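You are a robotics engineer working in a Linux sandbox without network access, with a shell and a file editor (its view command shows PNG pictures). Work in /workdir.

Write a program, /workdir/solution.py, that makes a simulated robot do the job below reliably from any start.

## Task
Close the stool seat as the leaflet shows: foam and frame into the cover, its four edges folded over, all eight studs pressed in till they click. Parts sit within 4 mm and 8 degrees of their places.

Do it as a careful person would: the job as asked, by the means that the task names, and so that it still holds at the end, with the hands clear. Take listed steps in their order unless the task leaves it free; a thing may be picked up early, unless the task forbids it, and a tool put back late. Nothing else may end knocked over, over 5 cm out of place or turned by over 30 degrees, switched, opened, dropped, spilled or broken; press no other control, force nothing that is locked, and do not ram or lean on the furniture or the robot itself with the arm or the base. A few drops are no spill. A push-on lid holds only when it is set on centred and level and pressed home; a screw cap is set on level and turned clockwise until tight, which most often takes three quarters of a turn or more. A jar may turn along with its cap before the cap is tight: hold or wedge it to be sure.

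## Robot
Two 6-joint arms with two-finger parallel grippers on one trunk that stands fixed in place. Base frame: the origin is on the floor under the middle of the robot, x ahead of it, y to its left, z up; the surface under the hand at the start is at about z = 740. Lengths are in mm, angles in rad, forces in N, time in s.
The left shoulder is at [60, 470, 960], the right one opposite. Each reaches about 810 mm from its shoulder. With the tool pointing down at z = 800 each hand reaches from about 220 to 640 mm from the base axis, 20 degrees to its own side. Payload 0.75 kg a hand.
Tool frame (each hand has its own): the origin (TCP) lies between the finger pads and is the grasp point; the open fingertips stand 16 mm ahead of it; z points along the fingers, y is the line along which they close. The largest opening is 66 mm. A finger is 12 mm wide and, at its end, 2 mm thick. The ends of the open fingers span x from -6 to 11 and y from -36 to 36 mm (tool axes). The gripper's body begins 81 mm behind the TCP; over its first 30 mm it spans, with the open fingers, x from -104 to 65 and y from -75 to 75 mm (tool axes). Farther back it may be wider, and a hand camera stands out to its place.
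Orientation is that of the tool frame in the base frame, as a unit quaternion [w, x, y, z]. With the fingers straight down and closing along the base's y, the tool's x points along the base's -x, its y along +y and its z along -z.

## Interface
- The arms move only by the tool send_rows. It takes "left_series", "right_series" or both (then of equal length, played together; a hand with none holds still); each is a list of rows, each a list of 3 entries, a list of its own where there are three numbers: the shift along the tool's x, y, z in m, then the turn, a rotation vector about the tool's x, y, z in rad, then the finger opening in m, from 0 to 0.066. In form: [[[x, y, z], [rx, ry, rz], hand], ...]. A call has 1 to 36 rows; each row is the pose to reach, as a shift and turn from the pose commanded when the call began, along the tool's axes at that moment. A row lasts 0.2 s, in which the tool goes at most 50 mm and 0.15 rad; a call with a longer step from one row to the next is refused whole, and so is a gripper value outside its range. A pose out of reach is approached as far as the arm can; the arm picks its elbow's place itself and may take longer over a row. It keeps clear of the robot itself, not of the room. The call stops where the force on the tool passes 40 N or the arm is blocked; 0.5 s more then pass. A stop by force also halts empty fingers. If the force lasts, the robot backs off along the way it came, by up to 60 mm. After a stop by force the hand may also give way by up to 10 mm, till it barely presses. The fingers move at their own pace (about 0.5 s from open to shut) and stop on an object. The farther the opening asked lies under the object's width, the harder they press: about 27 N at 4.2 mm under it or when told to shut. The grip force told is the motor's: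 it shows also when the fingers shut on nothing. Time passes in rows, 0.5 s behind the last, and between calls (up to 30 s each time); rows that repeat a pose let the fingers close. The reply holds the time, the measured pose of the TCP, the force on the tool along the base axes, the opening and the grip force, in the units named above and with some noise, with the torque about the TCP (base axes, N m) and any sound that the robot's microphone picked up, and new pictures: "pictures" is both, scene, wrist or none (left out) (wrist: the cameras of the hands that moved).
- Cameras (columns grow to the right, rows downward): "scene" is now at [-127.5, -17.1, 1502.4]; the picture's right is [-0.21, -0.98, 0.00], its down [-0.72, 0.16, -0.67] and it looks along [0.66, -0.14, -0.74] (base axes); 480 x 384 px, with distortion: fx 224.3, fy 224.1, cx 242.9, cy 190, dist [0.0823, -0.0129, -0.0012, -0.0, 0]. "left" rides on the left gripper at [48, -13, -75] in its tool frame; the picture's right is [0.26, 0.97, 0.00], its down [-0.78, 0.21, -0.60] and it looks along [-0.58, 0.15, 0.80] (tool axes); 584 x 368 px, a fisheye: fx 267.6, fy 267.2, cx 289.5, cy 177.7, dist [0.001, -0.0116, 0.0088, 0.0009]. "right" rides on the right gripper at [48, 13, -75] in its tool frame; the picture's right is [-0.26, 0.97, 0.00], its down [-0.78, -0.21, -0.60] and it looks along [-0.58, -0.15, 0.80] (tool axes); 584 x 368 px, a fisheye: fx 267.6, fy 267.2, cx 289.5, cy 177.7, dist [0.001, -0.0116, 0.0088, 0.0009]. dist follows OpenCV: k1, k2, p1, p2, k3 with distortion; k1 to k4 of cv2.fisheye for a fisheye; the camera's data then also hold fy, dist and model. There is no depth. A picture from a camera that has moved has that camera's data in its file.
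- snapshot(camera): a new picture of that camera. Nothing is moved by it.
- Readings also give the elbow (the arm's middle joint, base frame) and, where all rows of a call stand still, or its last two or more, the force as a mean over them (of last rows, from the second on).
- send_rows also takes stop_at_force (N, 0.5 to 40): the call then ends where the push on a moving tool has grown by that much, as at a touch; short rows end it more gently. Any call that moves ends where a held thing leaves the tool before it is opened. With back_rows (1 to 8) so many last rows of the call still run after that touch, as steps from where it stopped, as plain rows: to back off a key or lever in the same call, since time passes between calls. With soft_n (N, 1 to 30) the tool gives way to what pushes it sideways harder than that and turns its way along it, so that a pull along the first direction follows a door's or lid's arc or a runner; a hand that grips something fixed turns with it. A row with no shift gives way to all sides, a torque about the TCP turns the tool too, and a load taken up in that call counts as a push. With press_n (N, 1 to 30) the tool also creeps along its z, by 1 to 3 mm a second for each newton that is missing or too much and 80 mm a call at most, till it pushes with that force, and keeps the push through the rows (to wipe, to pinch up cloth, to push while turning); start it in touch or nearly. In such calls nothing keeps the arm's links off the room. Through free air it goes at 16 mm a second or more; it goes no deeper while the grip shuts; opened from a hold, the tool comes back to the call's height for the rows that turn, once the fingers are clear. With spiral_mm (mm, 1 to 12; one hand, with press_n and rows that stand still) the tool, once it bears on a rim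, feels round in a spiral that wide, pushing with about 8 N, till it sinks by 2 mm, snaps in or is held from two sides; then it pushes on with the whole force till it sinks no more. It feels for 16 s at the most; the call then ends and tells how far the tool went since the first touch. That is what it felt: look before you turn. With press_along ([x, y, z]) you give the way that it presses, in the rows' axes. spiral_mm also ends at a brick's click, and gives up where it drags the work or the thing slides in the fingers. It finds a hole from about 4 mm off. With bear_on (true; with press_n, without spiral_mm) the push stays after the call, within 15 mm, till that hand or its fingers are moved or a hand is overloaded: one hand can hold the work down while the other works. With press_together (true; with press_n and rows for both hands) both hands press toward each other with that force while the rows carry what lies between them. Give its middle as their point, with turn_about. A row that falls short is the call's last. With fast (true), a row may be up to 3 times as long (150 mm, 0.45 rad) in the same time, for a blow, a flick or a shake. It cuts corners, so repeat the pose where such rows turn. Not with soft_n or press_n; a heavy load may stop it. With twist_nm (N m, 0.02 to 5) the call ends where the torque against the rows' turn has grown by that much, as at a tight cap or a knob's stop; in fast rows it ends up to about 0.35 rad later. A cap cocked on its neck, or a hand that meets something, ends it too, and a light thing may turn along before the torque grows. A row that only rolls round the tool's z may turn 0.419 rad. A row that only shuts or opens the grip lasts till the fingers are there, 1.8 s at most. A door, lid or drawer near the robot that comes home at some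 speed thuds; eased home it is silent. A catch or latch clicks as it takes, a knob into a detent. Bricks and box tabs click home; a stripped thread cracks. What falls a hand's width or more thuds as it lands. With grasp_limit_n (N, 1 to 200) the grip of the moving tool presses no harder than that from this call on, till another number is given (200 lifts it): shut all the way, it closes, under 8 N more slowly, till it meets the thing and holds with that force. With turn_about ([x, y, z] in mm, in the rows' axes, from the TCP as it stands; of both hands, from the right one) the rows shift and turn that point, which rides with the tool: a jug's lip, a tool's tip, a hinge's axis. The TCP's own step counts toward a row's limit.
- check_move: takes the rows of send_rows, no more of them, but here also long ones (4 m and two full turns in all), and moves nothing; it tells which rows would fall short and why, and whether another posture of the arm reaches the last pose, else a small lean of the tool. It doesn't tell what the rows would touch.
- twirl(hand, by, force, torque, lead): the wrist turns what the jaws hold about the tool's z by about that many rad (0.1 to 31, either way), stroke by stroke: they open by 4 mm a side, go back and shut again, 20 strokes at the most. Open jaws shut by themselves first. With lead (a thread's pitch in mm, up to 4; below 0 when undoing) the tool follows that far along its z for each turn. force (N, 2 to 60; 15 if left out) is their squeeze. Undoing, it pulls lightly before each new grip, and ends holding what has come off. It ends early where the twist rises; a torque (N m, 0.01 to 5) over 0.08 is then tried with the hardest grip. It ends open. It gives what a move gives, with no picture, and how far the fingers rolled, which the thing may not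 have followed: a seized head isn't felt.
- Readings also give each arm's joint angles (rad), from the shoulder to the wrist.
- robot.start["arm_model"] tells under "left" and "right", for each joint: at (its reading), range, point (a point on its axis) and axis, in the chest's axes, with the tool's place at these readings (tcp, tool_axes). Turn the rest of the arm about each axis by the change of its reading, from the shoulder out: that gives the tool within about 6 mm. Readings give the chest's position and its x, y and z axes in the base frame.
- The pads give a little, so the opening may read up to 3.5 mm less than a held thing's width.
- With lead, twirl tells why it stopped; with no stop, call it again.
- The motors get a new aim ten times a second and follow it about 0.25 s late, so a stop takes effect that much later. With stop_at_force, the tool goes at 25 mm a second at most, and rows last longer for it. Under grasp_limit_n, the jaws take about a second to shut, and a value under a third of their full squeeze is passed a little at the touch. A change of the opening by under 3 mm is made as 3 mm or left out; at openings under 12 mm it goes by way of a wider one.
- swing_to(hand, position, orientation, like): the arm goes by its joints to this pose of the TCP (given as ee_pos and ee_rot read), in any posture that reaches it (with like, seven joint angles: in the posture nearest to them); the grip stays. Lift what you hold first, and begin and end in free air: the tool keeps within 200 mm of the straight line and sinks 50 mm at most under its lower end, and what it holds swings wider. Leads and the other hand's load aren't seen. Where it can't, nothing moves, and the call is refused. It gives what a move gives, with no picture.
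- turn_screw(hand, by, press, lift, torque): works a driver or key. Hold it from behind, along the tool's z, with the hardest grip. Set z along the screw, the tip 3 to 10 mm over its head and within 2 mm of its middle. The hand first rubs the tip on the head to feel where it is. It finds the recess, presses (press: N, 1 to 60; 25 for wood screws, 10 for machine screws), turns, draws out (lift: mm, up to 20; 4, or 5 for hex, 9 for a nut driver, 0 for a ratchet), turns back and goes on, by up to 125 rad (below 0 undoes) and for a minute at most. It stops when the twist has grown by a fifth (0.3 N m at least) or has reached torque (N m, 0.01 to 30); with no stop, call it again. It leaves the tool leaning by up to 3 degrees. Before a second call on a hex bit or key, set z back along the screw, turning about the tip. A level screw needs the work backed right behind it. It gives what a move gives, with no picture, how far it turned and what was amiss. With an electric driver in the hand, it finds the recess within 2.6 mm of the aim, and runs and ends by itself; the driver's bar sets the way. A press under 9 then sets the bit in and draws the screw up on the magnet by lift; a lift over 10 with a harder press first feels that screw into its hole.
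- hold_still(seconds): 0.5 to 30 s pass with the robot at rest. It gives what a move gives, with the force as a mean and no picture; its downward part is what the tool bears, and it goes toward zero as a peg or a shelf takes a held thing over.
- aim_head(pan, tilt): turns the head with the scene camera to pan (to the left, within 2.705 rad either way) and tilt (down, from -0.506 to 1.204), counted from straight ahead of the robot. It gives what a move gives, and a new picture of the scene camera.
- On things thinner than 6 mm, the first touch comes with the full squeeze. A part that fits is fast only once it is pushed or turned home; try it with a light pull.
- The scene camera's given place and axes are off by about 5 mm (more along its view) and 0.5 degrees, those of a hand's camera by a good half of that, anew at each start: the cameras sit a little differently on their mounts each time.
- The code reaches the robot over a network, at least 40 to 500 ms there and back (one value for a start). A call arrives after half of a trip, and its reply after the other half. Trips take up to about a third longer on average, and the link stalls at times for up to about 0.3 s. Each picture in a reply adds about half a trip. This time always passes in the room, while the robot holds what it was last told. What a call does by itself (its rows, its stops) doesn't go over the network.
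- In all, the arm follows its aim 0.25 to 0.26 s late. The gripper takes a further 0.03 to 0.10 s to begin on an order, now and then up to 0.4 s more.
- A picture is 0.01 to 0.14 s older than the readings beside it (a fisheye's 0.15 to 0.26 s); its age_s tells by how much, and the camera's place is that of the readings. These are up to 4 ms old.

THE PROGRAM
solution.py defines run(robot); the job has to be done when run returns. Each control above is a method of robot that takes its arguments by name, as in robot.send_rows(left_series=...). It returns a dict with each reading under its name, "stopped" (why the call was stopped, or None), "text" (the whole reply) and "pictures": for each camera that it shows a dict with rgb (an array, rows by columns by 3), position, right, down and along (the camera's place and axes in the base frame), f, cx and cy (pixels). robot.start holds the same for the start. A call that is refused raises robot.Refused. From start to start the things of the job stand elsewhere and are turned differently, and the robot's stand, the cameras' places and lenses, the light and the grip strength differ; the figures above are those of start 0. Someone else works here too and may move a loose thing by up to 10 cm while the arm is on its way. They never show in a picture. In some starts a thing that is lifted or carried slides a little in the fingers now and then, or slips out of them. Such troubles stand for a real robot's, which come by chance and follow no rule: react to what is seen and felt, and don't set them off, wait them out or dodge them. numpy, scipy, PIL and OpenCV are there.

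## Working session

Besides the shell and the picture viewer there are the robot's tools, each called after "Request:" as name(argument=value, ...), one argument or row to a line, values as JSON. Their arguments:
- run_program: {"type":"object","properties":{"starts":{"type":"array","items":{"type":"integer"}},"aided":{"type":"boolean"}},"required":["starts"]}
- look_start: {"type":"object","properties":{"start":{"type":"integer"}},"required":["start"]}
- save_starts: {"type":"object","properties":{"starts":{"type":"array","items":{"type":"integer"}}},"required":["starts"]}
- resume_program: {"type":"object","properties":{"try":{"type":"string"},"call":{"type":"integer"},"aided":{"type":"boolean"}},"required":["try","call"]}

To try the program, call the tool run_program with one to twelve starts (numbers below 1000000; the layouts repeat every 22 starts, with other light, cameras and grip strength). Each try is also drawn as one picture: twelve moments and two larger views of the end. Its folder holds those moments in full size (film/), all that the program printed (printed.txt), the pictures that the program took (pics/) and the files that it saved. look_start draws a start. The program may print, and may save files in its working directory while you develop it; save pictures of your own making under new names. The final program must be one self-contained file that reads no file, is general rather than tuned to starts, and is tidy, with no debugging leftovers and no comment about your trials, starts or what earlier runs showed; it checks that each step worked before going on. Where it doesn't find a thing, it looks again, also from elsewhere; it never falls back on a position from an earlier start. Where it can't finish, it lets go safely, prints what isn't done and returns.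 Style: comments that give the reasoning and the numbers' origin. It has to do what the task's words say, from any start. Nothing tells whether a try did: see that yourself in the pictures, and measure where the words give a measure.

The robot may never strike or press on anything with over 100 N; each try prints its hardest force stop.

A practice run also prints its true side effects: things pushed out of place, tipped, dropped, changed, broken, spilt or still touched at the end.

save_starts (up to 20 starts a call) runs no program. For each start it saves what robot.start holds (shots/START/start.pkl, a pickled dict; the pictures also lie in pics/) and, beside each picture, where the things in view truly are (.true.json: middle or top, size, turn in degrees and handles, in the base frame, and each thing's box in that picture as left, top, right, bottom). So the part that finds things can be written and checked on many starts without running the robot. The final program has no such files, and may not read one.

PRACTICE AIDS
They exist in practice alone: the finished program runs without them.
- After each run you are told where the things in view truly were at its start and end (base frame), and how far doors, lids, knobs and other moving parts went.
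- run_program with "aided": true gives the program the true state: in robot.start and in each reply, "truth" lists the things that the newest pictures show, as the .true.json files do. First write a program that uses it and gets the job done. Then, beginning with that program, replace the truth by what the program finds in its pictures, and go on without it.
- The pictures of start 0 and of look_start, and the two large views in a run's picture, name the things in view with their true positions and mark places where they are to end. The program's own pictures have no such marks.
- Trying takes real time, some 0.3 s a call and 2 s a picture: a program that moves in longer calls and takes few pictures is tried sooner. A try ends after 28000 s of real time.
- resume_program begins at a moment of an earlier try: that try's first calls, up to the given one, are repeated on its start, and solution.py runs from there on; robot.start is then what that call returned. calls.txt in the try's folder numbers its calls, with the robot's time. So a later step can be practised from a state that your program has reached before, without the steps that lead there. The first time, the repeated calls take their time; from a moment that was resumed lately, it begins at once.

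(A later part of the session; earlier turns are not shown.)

```bash
cd /workdir; cat src/60_cell.py
```

```text
# ---------------------------------------------------------------- the workplace

VIEW = unit(np.array([-0.33, 0.0, 0.94]))       # the middle of the view past the open fingers
# Where the things can be: the middle and the reach of the field, and the turns (degrees).
BETWEEN = level(420, 0, 0), (190, 640), range(0, 180, 5)        # the base plate and the leaflet
FIELDS = {"cover": BETWEEN, "foam": BETWEEN, "frame": BETWEEN,
          "leaflet": (level(690, 0, 0), (190, 320), range(-25, 25, 5)),
          "block left": (level(600, 300, 0), (180, 220), range(0, 180, 6)),
          "block right": (level(600, -380, 0), (180, 220), range(0, 180, 6))}
PARTS = ("cover", "foam", "frame")


def kind(name):
    return name.split()[0]


def grey_for(pic, name):
    return pic.rgb @ np.float32(COLOURS.get(kind(name), (1, 0, 0)))


class Stud:
    """A loose stud, or a dark spot that may be one."""

    def __init__(self, pose, sure, pin=0):
        self.pose, self.sure = pose, sure
        self.pin = pin          # how many edge points of its pin have been seen from near
        self.failures = 0       # how often a hand has gone for it

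    def among(self, studs):
        """Those that are the same as this one: two heads are at least 17 mm apart."""
        return [stud for stud in studs if np.linalg.norm(stud.pose.p - self.pose.p) < 15]


class Cell:
    """The robot and what it knows of the things around it."""

    def __init__(self, robot):
        self.robot = robot
        self.map = Map(robot.start)
        self.arms = {hand: Arm(robot, hand, self.map) for hand in SIDE}
        self.things = {}                # each thing's pose, as last seen
        self.inside = []                # the parts that are in the cover
        self.frame_seat = Pose(p=SEATS["frame"] * UP)       # the frame's pose in the cover's axes
        self.folded = set()             # the cover's edges that are
        self.studs = []                 # those that are loose
        self.filled = set()             # the holes that have a stud
        self.clicked = set()            # and those whose stud has snapped in
        self.foldings = [0] * 4         # how often each edge has been led over
        self.wall = -612.0              # its y; the nearest it can be, until it is seen
        self.random = np.random.default_rng(0)

    def other(self, arm):
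        return self.arms["left" if arm.hand == "right" else "right"]

    # ------------------------------------------------------------ what is in the way

    def holder(self, name):
        return next((arm for arm in self.arms.values() if arm.holds == name), None)

    def pose(self, name):
        arm = self.holder(name)
        return arm.pose * arm.held if arm else self.things[name]

    def socket(self, k):
        """The pose of a stud that is in hole k."""
        return self.things["cover"] * Pose(p=HOLES[k] + SUNK * UP)

    def boxes(self, name):
        pose = self.pose(name)
        if name == "leaflet":       # the board, and the stand behind it
            return [box(pose * Pose(rot_y(30 * DEG)), (-3, -211, 0), (8, 211, 303)),
                    box(pose, (100, -211, 0), (200, 211, 170))]
        if name != "cover":
            x, y, z = SIZES[kind(name)]
            return [box(pose, (-x, -y, 0), (x, y, z))]
        framed = "frame" in self.inside
        found = [box(pose, (-HINGE[0], -HINGE[1], 0), (*HINGE, SEATS["frame"] + 2 if self.inside else 4))]
        for k in range(4):
            side, out, half = pose * quarter(k), HINGE[k % 2], HINGE[1 - k % 2]
            top = SEAT_TOP if k in self.folded else FRAME_TOP if framed else RIM
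            found.append(box(side, (WINDOW[k % 2] if framed else out - 3, -half, 0), (out, half, top)))
            if k not in self.folded:
                found.append(box(side * Pose(rot_y(OPEN), (out, 0, RIM)), (-42, 6 - half, 12), (0, half - 6, 18)))
        return found

    def obstacles(self, arm=None, without=()):
        """All that an arm has to keep clear of, the other arm included."""
        boxes = [box(FLOOR, (-500, -2000, 0), (2000, self.wall, 1500))]
        boxes += [TABLE_TOP] * ("table" not in without) + TRUNK * ("trunk" not in without)
        boxes += [b for name in self.things if name not in without and not (arm and arm.holds == name)
                  for b in self.boxes(name)]
        balls = [arm_balls(a.hand, a.q, a.balls(loaded=False)) for a in self.arms.values()
                 if a is not arm and a not in without]
        if "studs" not in without:
            balls += [moved_balls(STUD_BALLS, stud.pose) for stud in self.studs if stud not in without]
            balls += [np.r_[self.socket(k).p, 10.5] for k in self.filled]
        return Obstacles(boxes, balls)

    def floor(self, points):
        """The height of what a stud would rest on at these places."""
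        z = np.full(len(points), TABLE)
        for name, pose in self.things.items():
            apart = np.abs((~pose)(points)[:, :2])
            if kind(name) == "block":
                z[(apart < SIZES["block"][:2]).all(1)] += SIZES["block"][2]
            elif name == "cover":
                z[(apart < HINGE).all(1)] = TABLE + SEAT_TOP
                z[(apart < WINDOW).all(1)] = TABLE + SEATS["frame"] + 2
        return z

    # ------------------------------------------------------------ going places

    def cost(self, arm, tools, balls, obstacles, margin=8.0, finger_margin=None):
        """How awkward and tight some tool poses are for an arm; infinite where one won't do."""
        path = []
        for tool in tools:
            path.append(inverse(arm.hand, tool))
            if not within_range(path[-1]):
                return np.inf
        spare = np.inf
        for q in path:
            gaps = obstacles.gaps(arm_balls(arm.hand, q, balls)) - margin
            gaps[:20] += 0 if finger_margin is None else margin - finger_margin
            spare = min(spare, gaps.min())
            if spare < 0:
                return np.inf
        return max(map(awkward, path)) + 2 / (1 + spare)

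    def travel(self, arm, tool, without=()):
        """Goes to a pose by the shortest of some routes that keep clear."""
        obstacles, balls = self.obstacles(arm, without), arm.balls()

        def clearance(q):
            return obstacles.gaps(arm_balls(arm.hand, q, balls)).min()

        def clear(a, b):
            """20 mm are kept for lag and corner cutting, less only near a tight end."""
            for q in np.linspace(a, b, int(np.abs((b - a) * JOINT_REACH).sum() / 18) + 2)[::-1]:
                away = [np.abs((q - end) * JOINT_REACH).sum() for end in (start, goal)]
                if clearance(q) < min(20, *(c - 1 + 0.1 * d for c, d in zip(at_ends, away))):
                    return False
            return True

        start, goal = arm.q, arm.joints(tool)
        at_ends = clearance(start), clearance(goal)
        for route in self.routes(arm.hand, start, goal):
            if all(clear(a, b) for a, b in zip(route, route[1:])):
                return arm.follow([q for a, b in zip(route, route[1:]) for q in np.linspace(a, b, 9)[1:]], 32)
        raise Trouble("no clear way for the %s arm" % arm.hand)

    def routes(self, hand, start, goal):
        """The direct way, ways with the ends lifted or drawn back, then ways round at random."""
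        def off(q, up, back):
            tool = forward(hand, q)
            return inverse(hand, tool + (up * UP - back * heading(bearing(tool.p - shoulder(hand)))))

        yield [start, goal]
        shifts = [(0, 0), (50, 0), (60, 60), (130, 30), (130, 130), (220, 100)]
        pairs = sorted(itertools.product(shifts, shifts), key=np.sum)[1:]
        lifted = [[start, off(start, *a), off(goal, *b), goal] for a, b in pairs]
        lifted = [route for route in lifted if all(q is not None for q in route)]
        yield from lifted
        for _ in range(300 if lifted else 0):
            route = lifted[self.random.integers(len(lifted))]
            via = (route[1] + route[2]) / 2 + self.random.normal([0, -0.3, 0, 0, 0, 0], 0.35)
            if within_range(via):
                yield route[:2] + [via] + route[2:]

    def park(self, *arms):
        """In front of its shoulder and high, an arm hides little from the head's camera."""
        for arm in arms or self.arms.values():
            tool = Pose(tool_axes(0), [330, -440 * SIDE[arm.hand], 1010])
            if arm.pose.apart(tool, 100) > 50:
                self.travel(arm, tool)

    def make_way(self, arm, tool):
        """Parks the other arm if it is near the middle, or near where this one is going."""
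        other = self.other(arm)
        if other.pose.p[1] * SIDE[other.hand] > -150 or np.linalg.norm(other.pose.p - tool.p) < 450:
            self.park(other)

    def views(self, arm, target, distances, count, leans=(-30, 40), margin=30):
        """Random tool poses, in reach and in the clear, from which the camera looks at a point."""
        obstacles, balls, seat = self.obstacles(arm), arm.balls(), self.map.seat(arm.hand)
        for _ in range(count):
            turn, lean, tip, distance = self.random.uniform(*zip((-100, 100), leans, (-25, 25), distances))
            R = tool_axes(bearing(target - shoulder(arm.hand)) + turn * DEG, lean * DEG) @ rot(tip * DEG * OUT)
            tool = pinned(R, seat.p + distance * VIEW, target)
            if self.cost(arm, [tool], balls, obstacles, margin) < np.inf:
                yield tool

    def in_view(self, arm, tool, points, obstacles):
        """Which points the hand's camera would show clear of the fingers and of obstacles."""
        camera = tool * self.map.seat(arm.hand)
        X = unit((~camera)(points))
        # The picture spans 60 degrees aside and 35 upward; the fingers begin 8 above its middle.
        shown = (X[:, 2] > 0.6) & (X[:, 1] > -0.55) & ((X[:, 1] < -0.14) | (np.abs(X[:, 0] + 0.05) < 0.22))
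        shown[shown] = ~obstacles.hide(camera.p, points[shown])
        return shown

    # ------------------------------------------------------------ seeing the parts

    def outline(self, name, frame_seat=None):
        holder = self.holder(name)
        if name == "foam" and holder:   # all of it shrinks with the 28 mm bridge that the fingers squeeze
            return Outline(squashed(FOAM.points, None, 1 - (holder.width - 1) / 28), *FOAM.vectors[1:], FOAM.part)
        if name != "cover":
            return OUTLINES[kind(name)]
        parts = [edge_outline(k, k in self.folded) for k in range(4)]
        if "frame" in self.inside:      # its holes lie under the edges, so only its window counts
            parts.append(joined([rectangle(WINDOW, 20, -1, 8)], INSIDE).moved(frame_seat or self.frame_seat))
        whole = joined(parts)
        return whole.only((cdist(whole.points, HOLES[sorted(self.filled)] + SEAT_TOP * UP) > 12).all(1))

    def fit(self, pic, name, around, span, turns, degrees=0.7):
        """Searches a picture for a thing around a pose. Gives the best fit, if that is good."""
        outline, grey = self.outline(name), grey_for(pic, name)
        hiding = self.obstacles(self.arms.get(pic.name), (name, "table", "studs"))
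        if pic.fisheye:
            cell, tries, reaches, mm, tilt = 4.0, 3, (12, 8, 5, 3, 2, 2), 6 * degrees, degrees
        else:       # from the head, height and tilt cannot be told
            cell, tries, reaches, mm, tilt = 6.0, 6, (4, 3, 2, 2), [6, 6, 0.3], 0.03
        best = None
        for guess in [around] + search(pic, grey, outline, around, span, np.array(turns) * DEG, cell, tries):
            shown = outline.only(~hiding.hide(pic.camera.p, guess(outline.points + UP)))
            if len(shown.points) < 20:
                continue
            fit = Fit(pic, grey, shown, guess, reaches, mm, [tilt, tilt, 2])
            if best is None or fit.count - fit.surprise > best.count - best.surprise:
                best = fit
            if pic.fisheye and fit.share > 0.85:
                break
        enough = (0.2 if pic.fisheye else 0.3) * len(outline.points)
        return best if best and best.share > 0.6 and best.count > enough else None

    def enter(self, name, fit):
        """Takes a thing's pose from a fit. The parts look the same when turned half round."""
        half_turn = name == "cover" and fit.pose.yaw < 0
        self.things[name] = fit.pose * quarter(2 * half_turn)

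    def resting(self, name):
        """A thing's last pose, made level on the table again."""
        pose = self.things[name]
        return level(*pose.p[:2], pose.yaw)

    def sight(self, pic, name, span=16):
        """Updates a thing from a picture, if it is within span of where it was."""
        turn = min(span // 15 * 3, 15)
        fit = self.fit(pic, name, self.resting(name), (span, span), range(-turn, turn + 1, 3))
        if fit:
            self.enter(name, fit)
        return fit

    def overview(self):
        return self.map.correct(Picture("scene", self.robot.snapshot(camera="scene")["pictures"]["scene"]))

    def locate(self, *names):
        """Finds things anew: from the head, else with the arms out of its way, else from a hand."""
        pic = self.overview()
        for name in names:
            fit = self.fit(pic, name, *FIELDS[name])
            if not fit:
                self.park()
                pic = self.overview()
                fit = self.fit(pic, name, *FIELDS[name]) or self.seek(name)
            self.enter(name, fit)
        return pic

    def seek(self, name):
        """Looks along a thing's field from high above, with the hands that are free."""
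        field, span, turns = FIELDS[name]
        for y in sorted(np.arange(-480, 481, 160), key=lambda y: abs(y - self.things.get(name, field).p[1])):
            arm, around = self.arms["left" if y > 0 else "right"], field + [0, y - field.p[1], 0]
            tool = None if arm.holds else next(self.views(arm, around.p, (380, 450), 300, margin=80), None)
            if tool:
                self.travel(arm, tool)
                fit = self.fit(arm.look(), name, around, (span[0], 110), turns, degrees=3)
                if fit:
                    return fit
        raise Trouble("the %s is not to be seen" % name)

    def confirm(self, arm, name, within=12.0):
        """Looks at a thing from where the hand is, else from the head.

        A plan that was made for another place is given up."""
        before = self.things[name]
        fit = self.sight(arm.look(), name) or self.sight(self.overview(), name)
        if not fit or self.things[name].apart(before, 150) > within:
            raise Trouble("the %s is not where it was" % name)

    def see_room(self, pic):
        """Finds the blocks, and the wall on the right, where the table's purple ends."""
        for name in ("block left", "block right"):
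            fit = self.fit(pic, name, *FIELDS[name])
            if fit and fit.share > 0.85:
                self.enter(name, fit)
        ys = np.arange(-580, -800, -4.0)
        points = grid(np.arange(250, 850, 10.0), ys, [TABLE])
        tint = sample(np.log((pic.rgb[..., 2] + 5) / (pic.rgb[..., 1] + 5)), pic.project(points))
        fall = -gaussian_filter1d(tint.reshape(-1, len(ys)), 1.5, order=1)
        # The wall shows along the whole table; an arm or a part covers under half of that.
        self.wall = ys[np.median(fall, 0).argmax()] + 6

    # ------------------------------------------------------------ seeing the studs

    def plain(self, pic, points, reach):
        """Whether a stud's head at each point would show whole in a hand picture, and within reach."""
        uv, rim = pic.project(points)[:, None], 11 * pic.scale(points)[:, None, None] * RING
        shown = sample(pic.free, uv + rim, cv2.INTER_NEAREST).all(1) & (pic.f[0] < reach * pic.scale(points))
        shown[shown] = ~self.obstacles(self.arms[pic.name], ("studs",)).hide(pic.camera.p, points[shown])
        return shown

    def fit_seated(self, pic, k):
        """The fit of the stud in hole k, if there is one. A stud that stands on the frame is 11 mm higher."""
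        fit = fit_stud(pic, self.socket(k), [3, 3, 1.5], [2, 2, 0.01], 6, pin=False)
        off = (~self.socket(k))(fit.pose.p)
        return fit if fit.score > 16 and np.linalg.norm(off[:2]) < 7 and off[2] < 4.5 else None

    def note_studs(self, pic, reach=340):
        """Replaces what is known of the studs and their blocks by what a hand picture shows."""
        for name in self.things:
            if kind(name) == "block" and pic.shows(self.things[name](BLOCK.points)).mean() > 0.3:
                self.sight(pic, name)
        points = grid(np.arange(190, 860, 2.0), np.arange(self.wall + 10, 500, 2.0), [0.0])
        points = points[np.linalg.norm(points[:, :2] - pic.camera.p[:2], axis=1) < reach]
        points[:, 2] = self.floor(points) + 15
        sockets = self.things["cover"](HOLES + SUNK * UP)
        found = []
        for spot, share in itertools.islice(dark_spots(pic, points[pic.shows(points)]), 25):
            if not self.plain(pic, spot[None], reach)[0]:
                continue
            k = cdist([spot], sockets).argmin()
            if np.linalg.norm(spot - sockets[k]) < 20 and len(self.folded) == 4:
                if k in self.filled or self.fit_seated(pic, k):
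                    self.filled.add(int(k))
                    continue
            fit, pin = make_out_stud(pic, spot, spot[2] - 15), 0
            for old in self.studs:      # what was seen of its pin before holds, if it fits as well
                if old.pin and np.linalg.norm(old.pose.p - fit.pose.p) < 18:
                    again = fit_stud(pic, along_ray(pic, old.pose, fit.pose.p), 4, [3, 3, 0.01])
                    if again.score > fit.score - 3:
                        fit, pin = again, old.pin
            if fit.score > 22:
                pin = max(pin, (fit.good & (fit.part == 1)).sum() * (pic.scale(spot) > 1))
                found.append((fit.score, Stud(fit.pose, True, pin)))
            elif share > 0.7:
                found.append((0, Stud(Pose(p=spot), False)))
        new = []
        for _, stud in sorted(found, key=lambda pair: -pair[0]):
            if not stud.among(new):
                new.append(stud)
                stud.failures = max((old.failures for old in stud.among(self.studs)), default=0)
        self.studs = new + [old for old in self.studs
                            if not old.among(new) and not self.plain(pic, old.pose.p[None], reach)[0]]
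        return new

    def sweep(self, wanted, views):
        """Looks over the table, each time at most of what is still unseen, until enough studs are known."""
        points = grid(np.arange(215, 830, 30.0), np.arange(self.wall + 30, 480, 30.0), [0.0])
        points[:, 2] = self.floor(points) + 12
        weights = np.where(points[:, 0] > 480, 1, 0.2)      # they are laid out behind the parts
        for _ in range(views):
            if sum(stud.sure for stud in self.studs) >= wanted or not weights.any():
                return
            options = []
            for arm in (a for a in self.arms.values() if not a.holds):
                hiding = self.obstacles(arm, ("studs",))
                for target in points[self.random.choice(len(points), 40, p=weights / weights.sum())]:
                    for tool in self.views(arm, target, (220, 280), 6, (-5, 35)):
                        near = np.linalg.norm(points - tool(self.map.seat(arm.hand).p), axis=1) < 300
                        options.append((self.in_view(arm, tool, points, hiding) & near, arm, tool))
            if options:
                shown, arm, tool = max(options, key=lambda option: weights[option[0]].sum())
                arm.grip(66)
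                self.make_way(arm, tool)
                self.travel(arm, tool)
                pic = arm.look()
                self.note_studs(pic)
                weights[shown] *= 0.3
                weights[self.plain(pic, points, 300)] = 0

    # ------------------------------------------------------------ the first look round

    def survey(self):
        """Finds the things from the head, calibrates each arm by them, and looks for the studs."""
        self.robot.aim_head(pan=0.0, tilt=0.85)
        for arm in self.arms.values():
            arm.grip(66)
            self.park(arm)
            arm.resync()
        self.see_room(self.locate(*PARTS, "leaflet"))
        anchors = self.anchor({})
        for arm in self.arms.values():
            for _ in range(3):      # a part that is moved meanwhile spoils the round
                before, count = anchors, len(self.map.sightings)
                self.calibrate(arm, {name: key for name, (key, _) in anchors.items()})
                anchors = self.anchor(anchors, count)
                if all(anchors[name] is before[name] for name in PARTS):
                    break
        self.see_room(self.locate(*PARTS, "leaflet"))
        self.sweep(len(HOLES), 6)

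    def anchor(self, anchors, count=None):
        """Gives each part's key in the map, and its pose before the head's camera.

        A part that has moved gets a new key, and the sightings after the first count are dropped."""
        anchors, pic = dict(anchors), self.locate(*PARTS)
        for name in PARTS:
            fit = self.fit(pic, name, self.resting(name), (6, 6), [0])
            if fit is None:
                raise Trouble("the %s does not show well from the head" % name)
            if name not in anchors or np.linalg.norm(fit.relative.p - anchors[name][1].p) > 3:
                if count is not None:
                    self.map.forget_since(count)
                anchors[name], count = ((name, len(self.map.values)), fit.relative), None
                self.map.note(pic, fit, anchors[name][0])
        return anchors

    def see_fingers(self, pic):
        """The fingertips in the picture tell how the camera sits on the hand."""
        tool = pic.camera * ~self.map.seat(pic.name)
        fits = [Fit(pic, pic.rgb[..., 0], finger_outline(pic.gap), tool * Pose(p=shift), (14, 10, 6, 4, 2, 2),
                    3, 0.3, free=np.ones_like(pic.free))
                for shift in np.vstack([np.zeros(3), 3.5 * np.eye(3), -3.5 * np.eye(3)])]
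        best = max(fits, key=lambda fit: fit.count)
        if best.count > 0.9 * len(best.seen):
            self.map.note(pic, best)
        return best.count > 0.9 * len(best.seen)

    def calibrate(self, arm, keys, count=8):
        """Looks at the two nearest parts from postures that differ as much as may be."""
        near = sorted(PARTS, key=lambda name: np.linalg.norm(self.things[name].p - shoulder(arm.hand)))[:2]
        # The arm may as yet be 40 mm from where it is read.
        choices = [[arm.joints(tool) for tool in self.views(arm, self.things[name](40 * UP), (220, 330), 300,
                                                             (-30, 25), 60)] for name in near]
        picked = [arm.q]
        for k in range(count):
            picked.append(max(choices[k % 2] or choices[0], key=lambda q: np.linalg.norm(
                (picked - q) * [2, 2, 1.5, 1, 1.3, 0.7], axis=1).min()))
        del picked[0]
        fingers = 0
        for k in range(count):
            self.travel(arm, forward(arm.hand, picked.pop(np.abs(picked - arm.q).max(1).argmin())))
            pic = arm.look()
            fingers += fingers < 2 and self.see_fingers(pic)
            for name in near:
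                arm.mask(pic, 5 if fingers else 20)
                if pic.shows(self.things[name](self.outline(name).points)).mean() > 0.45:
                    span, turn = (60, 12) if k < 3 else (24, 6)
                    around = level(*self.map.values[keys[name]])
                    fit = self.fit(pic, name, around, (span, span), range(-turn, turn + 1, 3), 3)
                    if fit and fit.count > 0.3 * len(fit.seen):
                        self.map.note(pic, fit, keys[name])
                        self.things[name] = level(*self.map.values[keys[name]])
        self.park(arm)
```

```bash
cd /workdir; cat src/70_parts.py
```

```text
# ---------------------------------------------------------------- foam, frame and edges

# The cover's working places, midway between the arms. At the far one a finger has room
# between its front edge and the base plate; at the near one each arm reaches all of it.
FAR, NEAR = np.array([403.0, 0, TABLE]), np.array([364.0, 0, TABLE])
# What the cover is drawn by as it fills: its wall, the foam's holes, the frame's window.
# Each has the height of the fingertips, then the reach from the middle and the
# fingers' gap towards a short side and towards a long one.
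HANDLES = [(34, (138, 66), (123, 66)), (26, (57, 20), (22, 66)), (52, (81, 66), (71, 66))]
GRIP_GAPS = {"foam": 48, "frame": 66}
# The fingertips' way round a hinge (outward, up): in under the edge, over the top, down onto it.
FOLD = [(57, 0), (47, 1), (41, 9), (33, 20), (24, 28), (13, 32), (-3, 32), (-15, 27), (-22, 20), (-25, 15)]


def best(options, lack):
    """The rest of the option whose first entry, its cost, is lowest."""
    option = min(options, key=lambda option: option[0], default=[np.inf])
    if option[0] == np.inf:
        raise Trouble(lack)
    return option[1:]


def part_grips(name):
    """Costs and tool poses, in the part's axes, for taking it."""
    if name == "foam":      # by the bridge between its two holes, half way down
        for k, lean in itertools.product((1, 3), range(10, 41, 6)):
            R = tool_axes(0, lean * DEG)
            yield ((lean - 22) / 25) ** 2, quarter(k) * pinned(R, TIP, [0.3 * lean, 0, 21])
    else:                   # by the middle of a rail, with the tips above the cover's wall
        for k, way, lean in itertools.product(range(4), (1, -1), (0, 15, -15)):
            middle = (SIZES["frame"][k % 2] + WINDOW[k % 2]) / 2
            R = tool_axes(way * 90 * DEG, lean * DEG)
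            yield abs(lean) / 20 + (k % 2 == 0), quarter(k) * pinned(R, TIP, [middle, 0, 8])


def seat(cover, name, half_turns):
    return cover * Pose(p=SEATS[name] * UP) * quarter(2 * half_turns)


class Upholsterer(Cell):
    """Puts foam and frame into the cover and folds its edges."""

    # ------------------------------------------------------------ moving the cover

    def room_toward(self, goal):
        """The shift (cover's axes) towards a place by which the cover can slide without meeting a thing."""
        cover, wall = self.resting("cover"), rectangle(HINGE, 15, 1, 0).points
        held = [arm.holds for arm in self.arms.values()]
        obstacles = self.obstacles(without=("cover", "table", "trunk", *held, *self.arms.values()))

        def spare(shift):
            return obstacles.gaps(np.c_[cover(wall) + shift, np.zeros(len(wall))]).min()

        for y, x in itertools.product(np.linspace(1, 0, 11), (1, 0.5, 0)):
            shift = (goal - cover.p) * [x, y, 0]
            shift[0] = max(shift[0], PLATE + 15 - cover(wall)[:, 0].min())
            if all(spare(s * shift) > min(45, spare(0) - 2) for s in (0.5, 1)):
                return shift @ cover.R
        return np.zeros(3)

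    def draw_cover(self, goal):
        """Slides the cover to a place, by two fingertips against one of its inner sides after another."""
        height, *sides = HANDLES[len(self.inside)]
        for _ in range(5):
            x, y, _ = self.room_toward(goal)
            if abs(x) < 15 and abs(y) < 6:
                return
            k = 1 + 2 * (y < 0) if abs(x) < 15 or y * self.things["cover"].R[0, 1] < -20 else 2 * (x < 0)
            (inner, gap), way = sides[k % 2], abs((x, y)[k % 2])
            side, options = self.things["cover"] * quarter(k), []
            for arm in (a for a in self.arms.values() if not a.holds):
                obstacles, balls = self.obstacles(arm, (self.other(arm),)), hand_balls(arm.hand, gap)[20:]
                for lean, roll in itertools.product(range(-10, 36, 5), (0, np.pi)):
                    # A finger reaches 5 beyond its tip's middle, and widens at 20 degrees.
                    out = inner - 5 - 13 * np.tan(max(20 - lean, 0) * DEG)
                    hook = pinned(tool_axes(0, lean * DEG) @ rot_z(roll), TIP, [out, 0, height])
                    tools = [side * (hook + shift) for shift in ([-12, 0, 60], [-12, 0, 0], [way, 0, 0])]
                    options.append((self.cost(arm, tools, balls, obstacles) + abs(lean - 20) / 30, arm, hook))
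            arm, hook = best(options, "no arm can slide the cover")
            self.park(self.other(arm))
            arm.grip(gap)
            self.travel(arm, side * (hook + [-12, 0, 60]))
            self.confirm(arm, "cover")
            side = self.things["cover"] * quarter(k)
            arm.reach(side * (hook + [-12, 0, 25]), 8)
            arm.go(side * (hook + [-12, 0, 0]), pace=5)
            # Fingertips 66 mm apart can also turn it square, by some 0.15 degrees a millimetre.
            turn = np.clip(90 * DEG - self.things["cover"].yaw, -way * gap / 26000, way * gap / 26000)
            side *= level(way, 0, turn, 0)
            arm.drive(side * hook, 5)
            self.things["cover"] = side * quarter(-k)
            arm.go(side * (hook + [-10, 0, 2]), side * (hook + [-10, 0, 60]), pace=8, free=False)
            self.locate("cover")

    # ------------------------------------------------------------ foam and frame

    def seat_cost(self, arm, name, grip, cover):
        """The cost of laying a part into a cover with this grip, and the half turn that goes with it."""
        obstacles = self.obstacles(arm, ("cover", name, self.other(arm)))
        balls = hand_balls(arm.hand, GRIP_GAPS[name])
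        return min((self.cost(arm, [seat(cover, name, k) * grip + z * UP for z in (0, 100)], balls, obstacles), k)
                   for k in (0, 1))

    def plan_part(self, name, cover):
        part, options = self.things[name], []
        for arm in self.arms.values():
            obstacles, balls = self.obstacles(arm, (name, self.other(arm))), hand_balls(arm.hand, GRIP_GAPS[name])
            for cost, grip in part_grips(name):
                tools = [part * grip, (part * grip).back(70), part * grip + 100 * UP]
                cost += self.cost(arm, tools, balls, obstacles, 10, 3)
                if cost < np.inf:
                    options.append((cost + self.seat_cost(arm, name, grip, cover)[0], arm, grip))
        return best(options, "no grip takes the %s into the cover" % name)

    def take_part(self, name):
        self.locate(name, "cover")
        if not self.inside:
            self.draw_cover(FAR)
        try:
            arm, grip = self.plan_part(name, self.things["cover"])
        except Trouble:
            arm, grip = self.plan_part(name, Pose(self.things["cover"].R, FAR))
        self.park(self.other(arm))
        arm.grip(GRIP_GAPS[name])
        self.travel(arm, (self.things[name] * grip).back(70))
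        self.confirm(arm, name)
        arm.reach((self.things[name] * grip).back(32))
        self.confirm(arm, name, 6)
        tool = self.things[name] * grip
        arm.reach(tool.back(22), 6)
        arm.go(tool, pace=6)
        low, high = (10, 32) if name == "foam" else (45, 58)    # the bridge gives, the rail does not
        if not low < arm.grip(0) < high:
            raise Trouble("the fingers missed the %s" % name)
        arm.carry(name, self.things[name])
        arm.go(tool + 3 * UP, tool + (self.way_out(name) + 3 * UP), pace=5, free=False)
        arm.go(arm.pose + 105 * UP, pace=12)
        return arm

    def way_out(self, name):
        """The shift that frees a part from under the cover's edges, which it would lift."""
        part, cover = self.things[name], self.things["cover"]
        apart = (~cover)(part.p)[:2] / HINGE
        away = cover.R[:, np.abs(apart).argmax()] * np.sign(apart[np.abs(apart).argmax()]) * [1, 1, 0]
        rim = (~cover)(part(rectangle(SIZES[name], 0, 1, 0).points))[:, :2]
        for distance in range(0, 80, 5):        # the open edges stand out by 40 mm
            if (np.abs(rim + (distance * away @ cover.R)[:2]) - HINGE).max(1).min() > 48:
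                break
        return distance * away

    def watch(self, watcher, name):
        """Brings the free hand to where it sees most of the cover and of the part over it, steeply."""
        middle, eye = self.things["cover"](60 * UP), self.map.seat(watcher.hand).p
        points = [self.pose(n)(self.outline(n).points[::3] + UP) for n in ("cover", name)]
        hiding = self.obstacles(watcher, ("cover", name))
        options = [(-np.prod([self.in_view(watcher, tool, p, hiding).mean() for p in points])
                    * unit(tool(eye) - middle)[2] ** 2, tool)
                   for tool in self.views(watcher, middle, (280, 420), 900, (-10, 30), 50)]
        watcher.grip(66)
        self.travel(watcher, *best(options, "no place to watch from"))

    def see_load(self, arm, watcher, span):
        """Sees the cover and the held part in one picture, so that the arms' errors drop out."""
        pic = watcher.look()
        if not self.sight(pic, "cover", span):
            raise Trouble("the cover is not where it was")
        if arm.holds == "frame":
            fit = self.fit(pic, "frame", self.pose("frame"), (span, span), range(-6, 7, 3), 1.5)
            if not fit:
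                raise Trouble("the frame does not show in the hand")
        else:
            # White on white, only the foam's holes and its near side show. That will
            # do, since it can slide and tip between the fingers but not move across them.
            foam, outline = arm.pose * arm.gripped, self.outline("foam")
            near = (((~foam)(pic.camera.p) - outline.points) * outline.darker).sum(1) > 0
            shown = ~self.obstacles(watcher, ("foam",)).hide(pic.camera.p, foam(outline.points + UP))
            fit = Fit(pic, grey_for(pic, "foam"), outline.only(shown & (near | (outline.part == INSIDE))), foam,
                      (10, 6, 4, 2, 2), [1.5, 3, 3], [3, 0.4, 0.4], warp=squashed, play=[0.03])
        arm.held = ~arm.pose * fit.pose
        return fit

    def put_in(self, name):
        arm = self.holder(name) or self.take_part(name)
        watcher = self.other(arm)
        if self.seat_cost(arm, name, ~arm.held, self.things["cover"])[0] == np.inf:
            self.draw_cover(FAR)
        cost, half_turns = self.seat_cost(arm, name, ~arm.held, self.things["cover"])
        if cost == np.inf:
            raise Trouble("the cover is out of the %s arm's reach" % arm.hand)

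        def over(height):
            """The tool's pose with the part's underside that high in the cover's axes."""
            return seat(self.things["cover"], name, half_turns) * ~arm.held + (height - SEATS[name]) * UP

        self.travel(arm, over(104))
        self.watch(watcher, name)
        self.see_load(arm, watcher, 30)
        for height in (78, RIM + 8, RIM + 8, RIM + 8):      # over the open edges, then just over the wall
            arm.reach(over(height), 6, point=arm.held.p, within=1.3, lever=110)
            self.see_load(arm, watcher, 8)
            if height == RIM + 8 and (over(height) * arm.held).apart(self.pose(name), 120) < 2:
                break
        arm.go(over(SEATS[name] - 2), pace=4, free=False)
        self.see_load(arm, watcher, 8)
        self.check_seated(name, ~self.things["cover"] * self.pose(name))
        self.park(watcher)
        arm.grip(48 if name == "foam" else 60)
        del self.things[name]
        self.inside.append(name)
        arm.go(arm.pose.back(60), pace=8, free=False)
        self.park(arm)

    def check_seated(self, name, pose):
        """A part that rests on the wall is at least 5 mm high on that side, or 2 degrees aslant."""
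        if np.abs(pose.p[:2]).max() > 5 or pose.p[2] > SEATS[name] + 3 or pose.tilt > 3 * DEG:
            raise Trouble("the %s has not gone right into the cover" % name)

    # ------------------------------------------------------------ the edges

    def eyelet(self, k):
        return self.things["cover"] * Pose(p=HOLES[k] + (SEAT_TOP + 0.2) * UP)

    def fit_eyelet(self, pic, k):
        """The fit of the brass ring round hole k, which shows only where the edge is down."""
        ring, grey = self.eyelet(k), grey_for(pic, "eyelet")
        # Levelled off, so that the black hole within a shining ring makes no edge.
        grey = np.maximum(grey, 0.45 * np.percentile(sample(grey, pic.project(ring(1.5 * EYELET.points))), 70))
        reaches = np.maximum(np.array([4, 2.5, 0, 0]) * pic.scale(ring.p), 2)
        for x, y in np.vstack([[0, 0], 6 * RING[::2]]):
            fit = Fit(pic, grey, EYELET, ring + [x, y, 0], reaches, [3, 3, 0.7], 0.01)
            if fit.count >= 16 and fit.share > 0.75:
                return fit

    def inspect(self, arm, k):
        """Looks at the cover from above, and tells whether edge k is down."""
        points = self.things["cover"](self.outline("cover").points[::3] + UP)
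        rings = np.vstack([self.eyelet(j)(2 * EYELET.points[::10] + UP) for j in EDGE_HOLES[k]])
        hiding = self.obstacles(arm, ("cover", "studs"))
        options = [(awkward(arm.joints(tool)) / 20 - sum(self.in_view(arm, tool, p, hiding).mean() for p in (points, rings)), tool)
                   for tool in self.views(arm, self.things["cover"](60 * UP), (250, 320), 400, (-20, 10))]
        arm.grip(66)
        self.travel(arm, *best(options, "no place to look at the cover from"))
        pic = arm.look()
        if not self.sight(pic, "cover", 30):
            self.folded ^= {k}
            if not self.sight(pic, "cover", 30):
                self.folded ^= {k}
                raise Trouble("the cover is not where it was")
        down = any(self.fit_eyelet(pic, j) for j in EDGE_HOLES[k])
        self.folded = self.folded - {k} | ({k} if down else set())
        fit = Fit(pic, grey_for(pic, "cover"), self.outline("cover", Pose(p=SEATS["frame"] * UP)), self.things["cover"],
                  (4, 3, 2, 2), 4, 0.7, warp=frame_shifted, play=[2, 2, DEG])
        self.frame_seat = level(*fit.x[7:], SEATS["frame"])
        return down

    def plan_fold(self, k):
        hinge = self.things["cover"] * quarter(k) * Pose(p=(HINGE[k % 2], 0, RIM))
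        options = []
        for arm in self.arms.values():
            around = [self.obstacles(arm, (self.other(arm), *skip)) for skip in ((), ("cover",))]
            balls = hand_balls(arm.hand, 0)
            # The leans keep the finger's tapering side about upright against the edge.
            for (lean, roll), aside, along in itertools.product(
                    ((20, 0), (12, 180), (5, 180), (0, 180)), range(-40, 41, 10), (0, 40, -40, 70, -70)):
                R = rot(aside * DEG * OUT) @ tool_axes(np.pi, lean * DEG) @ rot_z(roll * DEG)
                hooks = [pinned(R, TIP, [out, along, up]) for out, up in [(57, 55), (57, 35)] + FOLD]
                tools = [hinge * hooks[i] for i in (0, 2, -1)]
                cost = self.cost(arm, tools, balls, around[1], 6, 3)
                if cost < np.inf and self.cost(arm, tools, balls[20:], around[0], 5) < np.inf:
                    options.append((cost + abs(aside) / 30 + abs(along) / 100 + (20 - lean) / 50, arm, hooks))
        return best(options, "an edge is out of reach")

    def fold(self, k):
        """Lifts edge k over with the shut fingers and lays it onto the frame."""
        self.draw_cover(FAR if k == 1 else NEAR)
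        arm, hooks = self.plan_fold(k)
        self.park(self.other(arm))
        if self.inspect(arm, k):
            return
        hinge = self.things["cover"] * quarter(k) * Pose(p=(HINGE[k % 2], 0, RIM))
        # Where an edge has not stayed down, the fingers follow it farther in and down.
        tools = [hinge * hook for hook in hooks[:-1] + [hooks[-1] + self.foldings[k] * np.array([-3, 0, -2])]]
        self.foldings[k] += 1
        arm.grip(0)
        self.travel(arm, tools[0])
        arm.reach(tools[1], 8)
        arm.go(tools[2], pace=6)
        arm.go(*tools[3:-2], pace=5, free=False)
        arm.go(*tools[-2:], pace=2, free=False)
        self.folded.add(k)
        arm.go(tools[-1] + 45 * UP, pace=10, free=False)
        if not self.inspect(arm, k):
            raise Trouble("the edge has not stayed down")
```

```bash
cd /workdir; cat src/80_setting.py
```

```text
# ---------------------------------------------------------------- the studs

STUD_GAP = 36                   # 8 mm to spare on either side of a head
LEANS = range(-35, 51, 5)       # beyond these, the gripper's body or its camera meets the table
# Held at these leans a stud goes in with the camera seeing both its pin and the eyelet.
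SETTING_LEANS = 15 * DEG, 58 * DEG


def setting_lean(held):
    """The lean at which the tool has the stud it holds upright."""
    return np.arctan2(-held.R[0, 2], -held.R[2, 2])


def settable(held):
    return SETTING_LEANS[0] - 0.01 < setting_lean(held) < SETTING_LEANS[1]


def stud_grips(stud):
    """Costs and tool poses for taking a stud by the sides of its head, cheapest first."""
    axis, grips = stud.R[:, 2], []
    azimuths = np.arange(24) * 15 * DEG if abs(axis[2]) > 0.9 else bearing(axis) + np.array([0, np.pi])
    for azimuth, lean, up in itertools.product(azimuths, LEANS, (1.2, 3.5)):
        tool = pinned(tool_axes(azimuth, lean * DEG), PINCH, stud.p + up * UP)
        held = ~tool * stud
        if settable(held):
            cost = ((setting_lean(held) / DEG - 30) / 20) ** 2
        else:       # it has to be laid down and taken anew, so its head should come off the table
            cost = 8 + max(abs(setting_lean(held)) / DEG - 130, 0) / 4 + abs(lean - 25) / 60
        grips.append((cost + up / 4, tool))
    return sorted(grips, key=lambda grip: grip[0])


class Studder(Upholsterer):
    """Sets the studs into their holes and presses them home."""

    # ------------------------------------------------------------ taking a stud

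    def plan_stud(self, stud):
        """The best cost, arm and tool pose for taking a stud."""
        choice = np.inf, None, None
        for arm in self.arms.values():
            if np.linalg.norm(stud.pose.p - shoulder(arm.hand)) > 830:
                continue
            around, balls = self.obstacles(arm, (stud, self.other(arm))), hand_balls(arm.hand, STUD_GAP)
            for cost, tool in stud_grips(stud.pose):
                if cost >= choice[0]:
                    break
                cost += self.cost(arm, [tool, tool.back(25), tool.back(60)], balls, around, 8, 0)
                if cost < choice[0]:
                    choice = cost, arm, tool
        return choice

    def make_room(self, stud):
        """Draws the seat off a stud that lies too close to it for any grip."""
        cover = self.things["cover"]
        for y in (0, 60, -60, 130, -130, 200, -200):
            self.things["cover"] = goal = level(PLATE + HINGE[1] + 30, y, 90 * DEG)
            arm = self.plan_stud(stud)[1]
            self.things["cover"] = cover
            if arm and np.linalg.norm(self.room_toward(goal.p)) > 15:
                return self.draw_cover(goal.p)

    def choose_stud(self):
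        """The plain ones come first, which clears the way to the others; those that have failed last."""
        if not self.studs:
            self.sweep(1, 14)
        if not self.studs:
            raise Trouble("no loose stud is to be seen")
        return min(self.studs, key=lambda s: (s.failures, not s.sure, self.plan_stud(s)[0] // 3, s.pose.p[0]))

    def see_stud(self, arm, stud, within):
        """Takes a stud's pose from a new picture. It may have been moved, or have been a shadow."""
        seen = [s for s in self.note_studs(arm.look(), 240) if s.sure]
        again = min(seen, key=lambda s: np.linalg.norm(s.pose.p - stud.pose.p), default=None)
        if again is None or np.linalg.norm(again.pose.p - stud.pose.p) > within:
            self.studs = [s for s in self.studs if s is not stud]
            raise Trouble("a stud is not where it was")
        return again

    def study(self, stud):
        """Looks at a stud from near, from one side after another, until its pin has shown."""
        arm, sides = self.arms["left" if stud.pose.p[1] > 0 else "right"], []
        for _ in range(3):
            hiding, seat, options = self.obstacles(arm, (stud,)), self.map.seat(arm.hand), []
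            points = stud.pose.p + np.vstack([np.zeros(3), 20 * np.c_[RING, np.zeros(12)]])
            for tool in self.views(arm, stud.pose.p, (150, 200), 500, (10, 50), 20):
                side = unit(tool(seat.p) - stud.pose.p)
                options.append((abs(side[2] - 0.7) + max([side @ s for s in sides], default=0)
                                - 2 * self.in_view(arm, tool, points, hiding).mean(), tool, side))
            tool, side = best(options, "no place to look at a stud from")
            sides.append(side)
            arm.grip(66)
            self.travel(arm, tool)
            stud = self.see_stud(arm, stud, 20)
            if stud.pin >= 8 or stud.pose.tilt > 170 * DEG and len(sides) > 1:
                break
        return stud

    def take_stud(self):
        stud = self.choose_stud()
        stud.failures += 1
        if stud.pin < 8 and not (stud.sure and stud.pose.tilt < 30 * DEG):
            stud = self.study(stud)
        for _ in range(2):
            if self.plan_stud(stud)[0] == np.inf:
                self.make_room(stud)
            arm, tool = best([self.plan_stud(stud)], "no grip takes a stud")
            self.make_way(arm, tool)
            arm.grip(STUD_GAP)
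            self.travel(arm, tool.back(60))
            before, stud = stud.pose, self.see_stud(arm, stud, 20)
            if stud.pose.R[:, 2] @ before.R[:, 2] > np.cos(12 * DEG):
                break
        # Seen from the hand that is to take it, its neighbours are known to a millimetre too.
        shift = stud.pose.p - before.p
        balls, around = hand_balls(arm.hand, STUD_GAP), self.obstacles(arm, (stud,))
        if self.cost(arm, [tool + shift], balls, around, 5, -1.5) == np.inf:
            raise Trouble("a stud is harder to get at than it seemed")
        arm.reach((tool + shift).back(25), 8)
        stud = self.see_stud(arm, stud, 6)
        tool += stud.pose.p - before.p
        arm.go(tool.back(10), pace=5)
        arm.reach(tool, 4)
        if not 16 < arm.grip(0) < 21.5:
            raise Trouble("the fingers missed a stud's head")
        self.studs.remove(stud)
        arm.carry("stud", stud.pose)
        arm.go(tool + 25 * UP, tool.back(30) + 60 * UP, pace=10)
        return arm

    def see_held(self, arm):
        """Finds the stud in the fingers, which let it turn and slide but not move across them.

        Gives the picture, with the stud masked."""
        pic = arm.look(2)
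        tool = arm.pose
        middle = Pose(arm.held.R, arm.held.p * [1, 0, 1])
        # The stud's own axes are laid so that its y is the line along which the fingers close.
        lean = setting_lean(arm.held)
        guesses = [Pose(rot_y(np.pi + lean + turn * DEG), middle.p) for turn in (0, 15, -15, 30, -30)]
        fits = []
        for guess in guesses:
            fits.append(fit_stud(pic, tool * guess, [2, 1.5, 2], [2, 8, 0.01], 3))
            if fits[-1].share > 0.85 and fits[-1].count > 20:
                break
        fit = max(fits, key=lambda fit: fit.score)
        if fit.score > 12:
            arm.held = ~tool * fit.pose
        elif settable(arm.held):
            raise Trouble("the stud does not show in the fingers")
        arm.mask(pic, 4)
        for shape in STUD_HEAD, STUD_PIN:
            uv = np.round(pic.project((tool * arm.held)(shape))).astype(np.int32)
            cv2.fillConvexPoly(pic.free, cv2.convexHull(uv), 0)
            cv2.polylines(pic.free, [cv2.convexHull(uv)], True, 0, 5)
        return pic

    def lay_down(self, arm):
        """Lays a stud on free table, with its head towards the arm, from where it can be taken well."""
        options = []
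        around = [self.obstacles(arm, (self.other(arm), *skip)) for skip in ((), ("table",))]
        balls, lean_held = hand_balls(arm.hand, STUD_GAP), setting_lean(arm.held) / DEG
        # The lean that leaves it most nearly on its side.
        lean = min(LEANS, key=lambda lean: abs(abs(wrap(lean_held - lean, 360)) - 85) + abs(lean) / 10)
        for place in grid(range(280, 521, 40), -SIDE[arm.hand] * np.arange(230, 500, 40), [TABLE + 12.5]):
            room = around[1].gaps(np.r_[place, 0][None])[0]
            for azimuth in np.arange(12) * 30 * DEG if room > 40 else ():
                tool = pinned(tool_axes(azimuth, lean * DEG), arm.held.p, place)
                axis = (tool * arm.held).R[:, 2]
                again = pinned(tool_axes(bearing(axis), LEANS[0] * DEG), PINCH, place - UP)
                options.append((self.cost(arm, [tool, tool + 70 * UP, again, again.back(60)], balls, around[0], 8, 0)
                                + 40 / room, tool))
        tool, = best(options, "no place to lay a stud down")
        self.travel(arm, tool + 50 * UP)
        arm.reach(tool + 12 * UP, 8)
        arm.go(tool, pace=3, free=False)
        stud = Stud(arm.pose * arm.held, False)
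        self.studs.append(stud)
        arm.grip(STUD_GAP)
        arm.go(tool.back(25) + 10 * UP, tool.back(50) + 40 * UP, pace=8)
        return stud

    # ------------------------------------------------------------ setting it

    def plan_setting(self, arm):
        """A free hole, first of those that the other arm reaches worst, and the tool's azimuth there."""
        obstacles, balls, options = self.obstacles(arm, (self.other(arm),)), hand_balls(arm.hand, STUD_GAP), []
        for k, turn in itertools.product(set(range(8)) - self.filled, range(-90, 91, 10)):
            place = self.socket(k).p
            azimuth = bearing(place - shoulder(arm.hand)) + turn * DEG
            tool = pinned(self.upright(arm, azimuth), arm.held.p, place + 2 * UP)
            options.append((self.cost(arm, [tool, tool + 60 * UP], balls, obstacles, 8, -1)
                            + abs(turn) / 100 + place[1] * SIDE[arm.hand] / 30 - place[0] / 100, k, azimuth))
        return best(options, "no free hole is within the %s arm's reach" % arm.hand)

    def upright(self, arm, azimuth):
        """The tool's axes with which the stud it holds is upright."""
        R = tool_axes(azimuth, setting_lean(arm.held))
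        return rot(np.cross(R @ arm.held.R[:, 2], UP)) @ R

    def see_eyelet(self, pic, k):
        """Where the pin has to go: the frame's hole, as far as the eyelet over it allows."""
        fit = self.fit_eyelet(pic, k)
        if not fit:
            self.note_studs(pic, 200)       # one may be in it, or lie on it
            raise Trouble("an eyelet does not show")
        offset = self.things["cover"].R @ ((self.frame_seat(HOLES[k]) - HOLES[k]) * [1, 1, 0])
        return fit.pose.p + offset * min(1, 2 / (np.linalg.norm(offset) + 1e-9))

    def set_stud(self):
        arm = self.holder("stud") or self.take_stud()
        self.see_held(arm)
        if not settable(arm.held):
            return self.study(self.lay_down(arm))
        try:
            k, azimuth = self.plan_setting(arm)
        except Trouble:
            self.draw_cover(NEAR)
            k, azimuth = self.plan_setting(arm)

        def over(height):
            """The tool's pose with the pin's tip that high over the eyelet."""
            return pinned(self.upright(arm, azimuth), arm.held(PIN_TIP), eyelet + height * UP)

        eyelet = self.eyelet(k).p
        self.make_way(arm, over(35))
        self.travel(arm, over(35))
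        eyelet = self.see_eyelet(self.see_held(arm), k)
        # The hole's mouth takes the pin from 1.8 mm off. If the pin meets the frame, it is tried around.
        for x, y in np.vstack([[0, 0], 1.8 * RING[::3]]):
            aside = rot_z(azimuth) @ [-x, y, 0]
            for _ in range(4):
                arm.reach(over(6) + aside, 6, within=0.6, point=arm.held(PIN_TIP), lever=20)
                eyelet = self.see_eyelet(self.see_held(arm), k)
                if np.linalg.norm((over(0).p + aside - arm.pose.p)[:2]) < 1:
                    break
            arm.go(over(-12) + aside, pace=2, free=False)
            if arm.pose(TIP)[2] < over(-12)(TIP)[2] + 3:
                break
        else:
            raise Trouble("a stud does not go into its hole")
        arm.grip(STUD_GAP)
        self.filled.add(k)
        arm.go(arm.pose.back(12) + 4 * UP, arm.pose.back(25) + 20 * UP, pace=6, free=False)
        self.see_seated(arm, k)

    def see_seated(self, arm, k):
        """Checks that hole k has its stud, and gives the middle of that one's top."""
        pic = arm.look()
        fit = self.fit_seated(pic, k)
        if not fit:
            self.filled.discard(k)
            self.note_studs(pic)
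            raise Trouble("a stud is not in its hole")
        return fit.pose(7 * UP)

    # ------------------------------------------------------------ pressing

    def plan_press(self, k):
        """The arm that presses stud k with its axes, and how the other one holds the frame meanwhile.

        The foam gives under a press before the stud does. Held beside the stud, the
        frame stays up; once the long rails are fast, the cover holds it."""
        cover, top = self.things["cover"], self.socket(k)(7 * UP)
        presser = self.arms["left" if top[1] > cover.p[1] else "right"]
        holder, sx, sy = self.other(presser), *np.sign(HOLES[k][:2])
        obstacles, balls = self.obstacles(presser, ("studs", holder)), hand_balls(presser.hand, 0)
        if k < 4:
            ways = [tool_axes(cover.yaw + (sx > 0) * np.pi + turn * DEG, lean * DEG)
                    for lean in (35, 42, 49) for turn in (0, 15, -15, 30, -30)]
        else:
            ways = [tool_axes(bearing(top - shoulder(presser.hand)), lean * DEG) for lean in range(0, 41, 10)]
        R, = best([(self.cost(presser, [pinned(R, TIP, top + z * UP) for z in (-3, 35)], balls, obstacles, 5, 0)
                    + 0.2 * i, R) for i, R in enumerate(ways)], "a stud is out of reach")
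        if k >= 4:
            return presser, R, None
        obstacles, balls = self.obstacles(holder, ("cover", "studs", presser)), hand_balls(holder.hand, 66)
        hooks = [pinned(tool_axes((sx < 0) * np.pi, lean * DEG) @ rot_z(np.pi), TIP, [55 * sx, 99 * sy, 55])
                 for lean in (30, 36, 42)]
        hook, = best([(self.cost(holder, [cover * hook + z * UP for z in (-5, 45)], balls, obstacles, 5) + 0.5 * i, hook)
                      for i, hook in enumerate(hooks)], "the frame's rail is out of reach")
        return presser, R, hook

    def clamp(self, arm, hook):
        """Shuts the fingers on a rail of the frame, from the window and from outside."""
        arm.grip(66)
        self.travel(arm, self.things["cover"] * hook + 45 * UP)
        self.confirm(arm, "cover")
        tool = self.things["cover"] * hook
        arm.reach(tool + 22 * UP, 6)
        # Coming from below, the joints' friction bears the frame up instead of weighing on it.
        arm.go(tool + -5 * UP, pace=3)
        arm.go(tool, pace=2)
        arm.nudge(1.5 * UP)
        if not 46 < arm.grip(0) < 58:
            raise Trouble("the fingers missed the frame's rail")

    def snaps(self):
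        return sum(arm.snaps for arm in self.arms.values())

    def press_stud(self, k):
        presser, R, hook = self.plan_press(k)
        holder, before = self.other(presser), self.snaps()
        if hook:
            self.park(presser)
            self.clamp(holder, hook)
        else:
            self.make_way(presser, self.socket(k))
        presser.grip(0)
        self.travel(presser, pinned(R, TIP, self.socket(k)(42 * UP)))
        tool = pinned(R, TIP, self.see_seated(presser, k))
        presser.reach(tool + 20 * UP, 8)
        presser.go(tool + 10 * UP, pace=4)
        presser.go(tool + -3 * UP, pace=4, free=False)
        for _ in range(8):      # they snap at 14 to 19 N
            if self.snaps() > before or presser.force[2] > 24:
                break
            presser.push(-4 * UP)
        presser.go(tool + 22 * UP, tool.back(30) + 40 * UP, pace=8, free=False)
        if hook:
            self.park(presser)
            holder.grip(66)
            holder.go(holder.pose + 45 * UP, pace=8, free=False)
        if self.snaps() == before:
            raise Trouble("a stud has not clicked")
        self.clicked.add(k)
```

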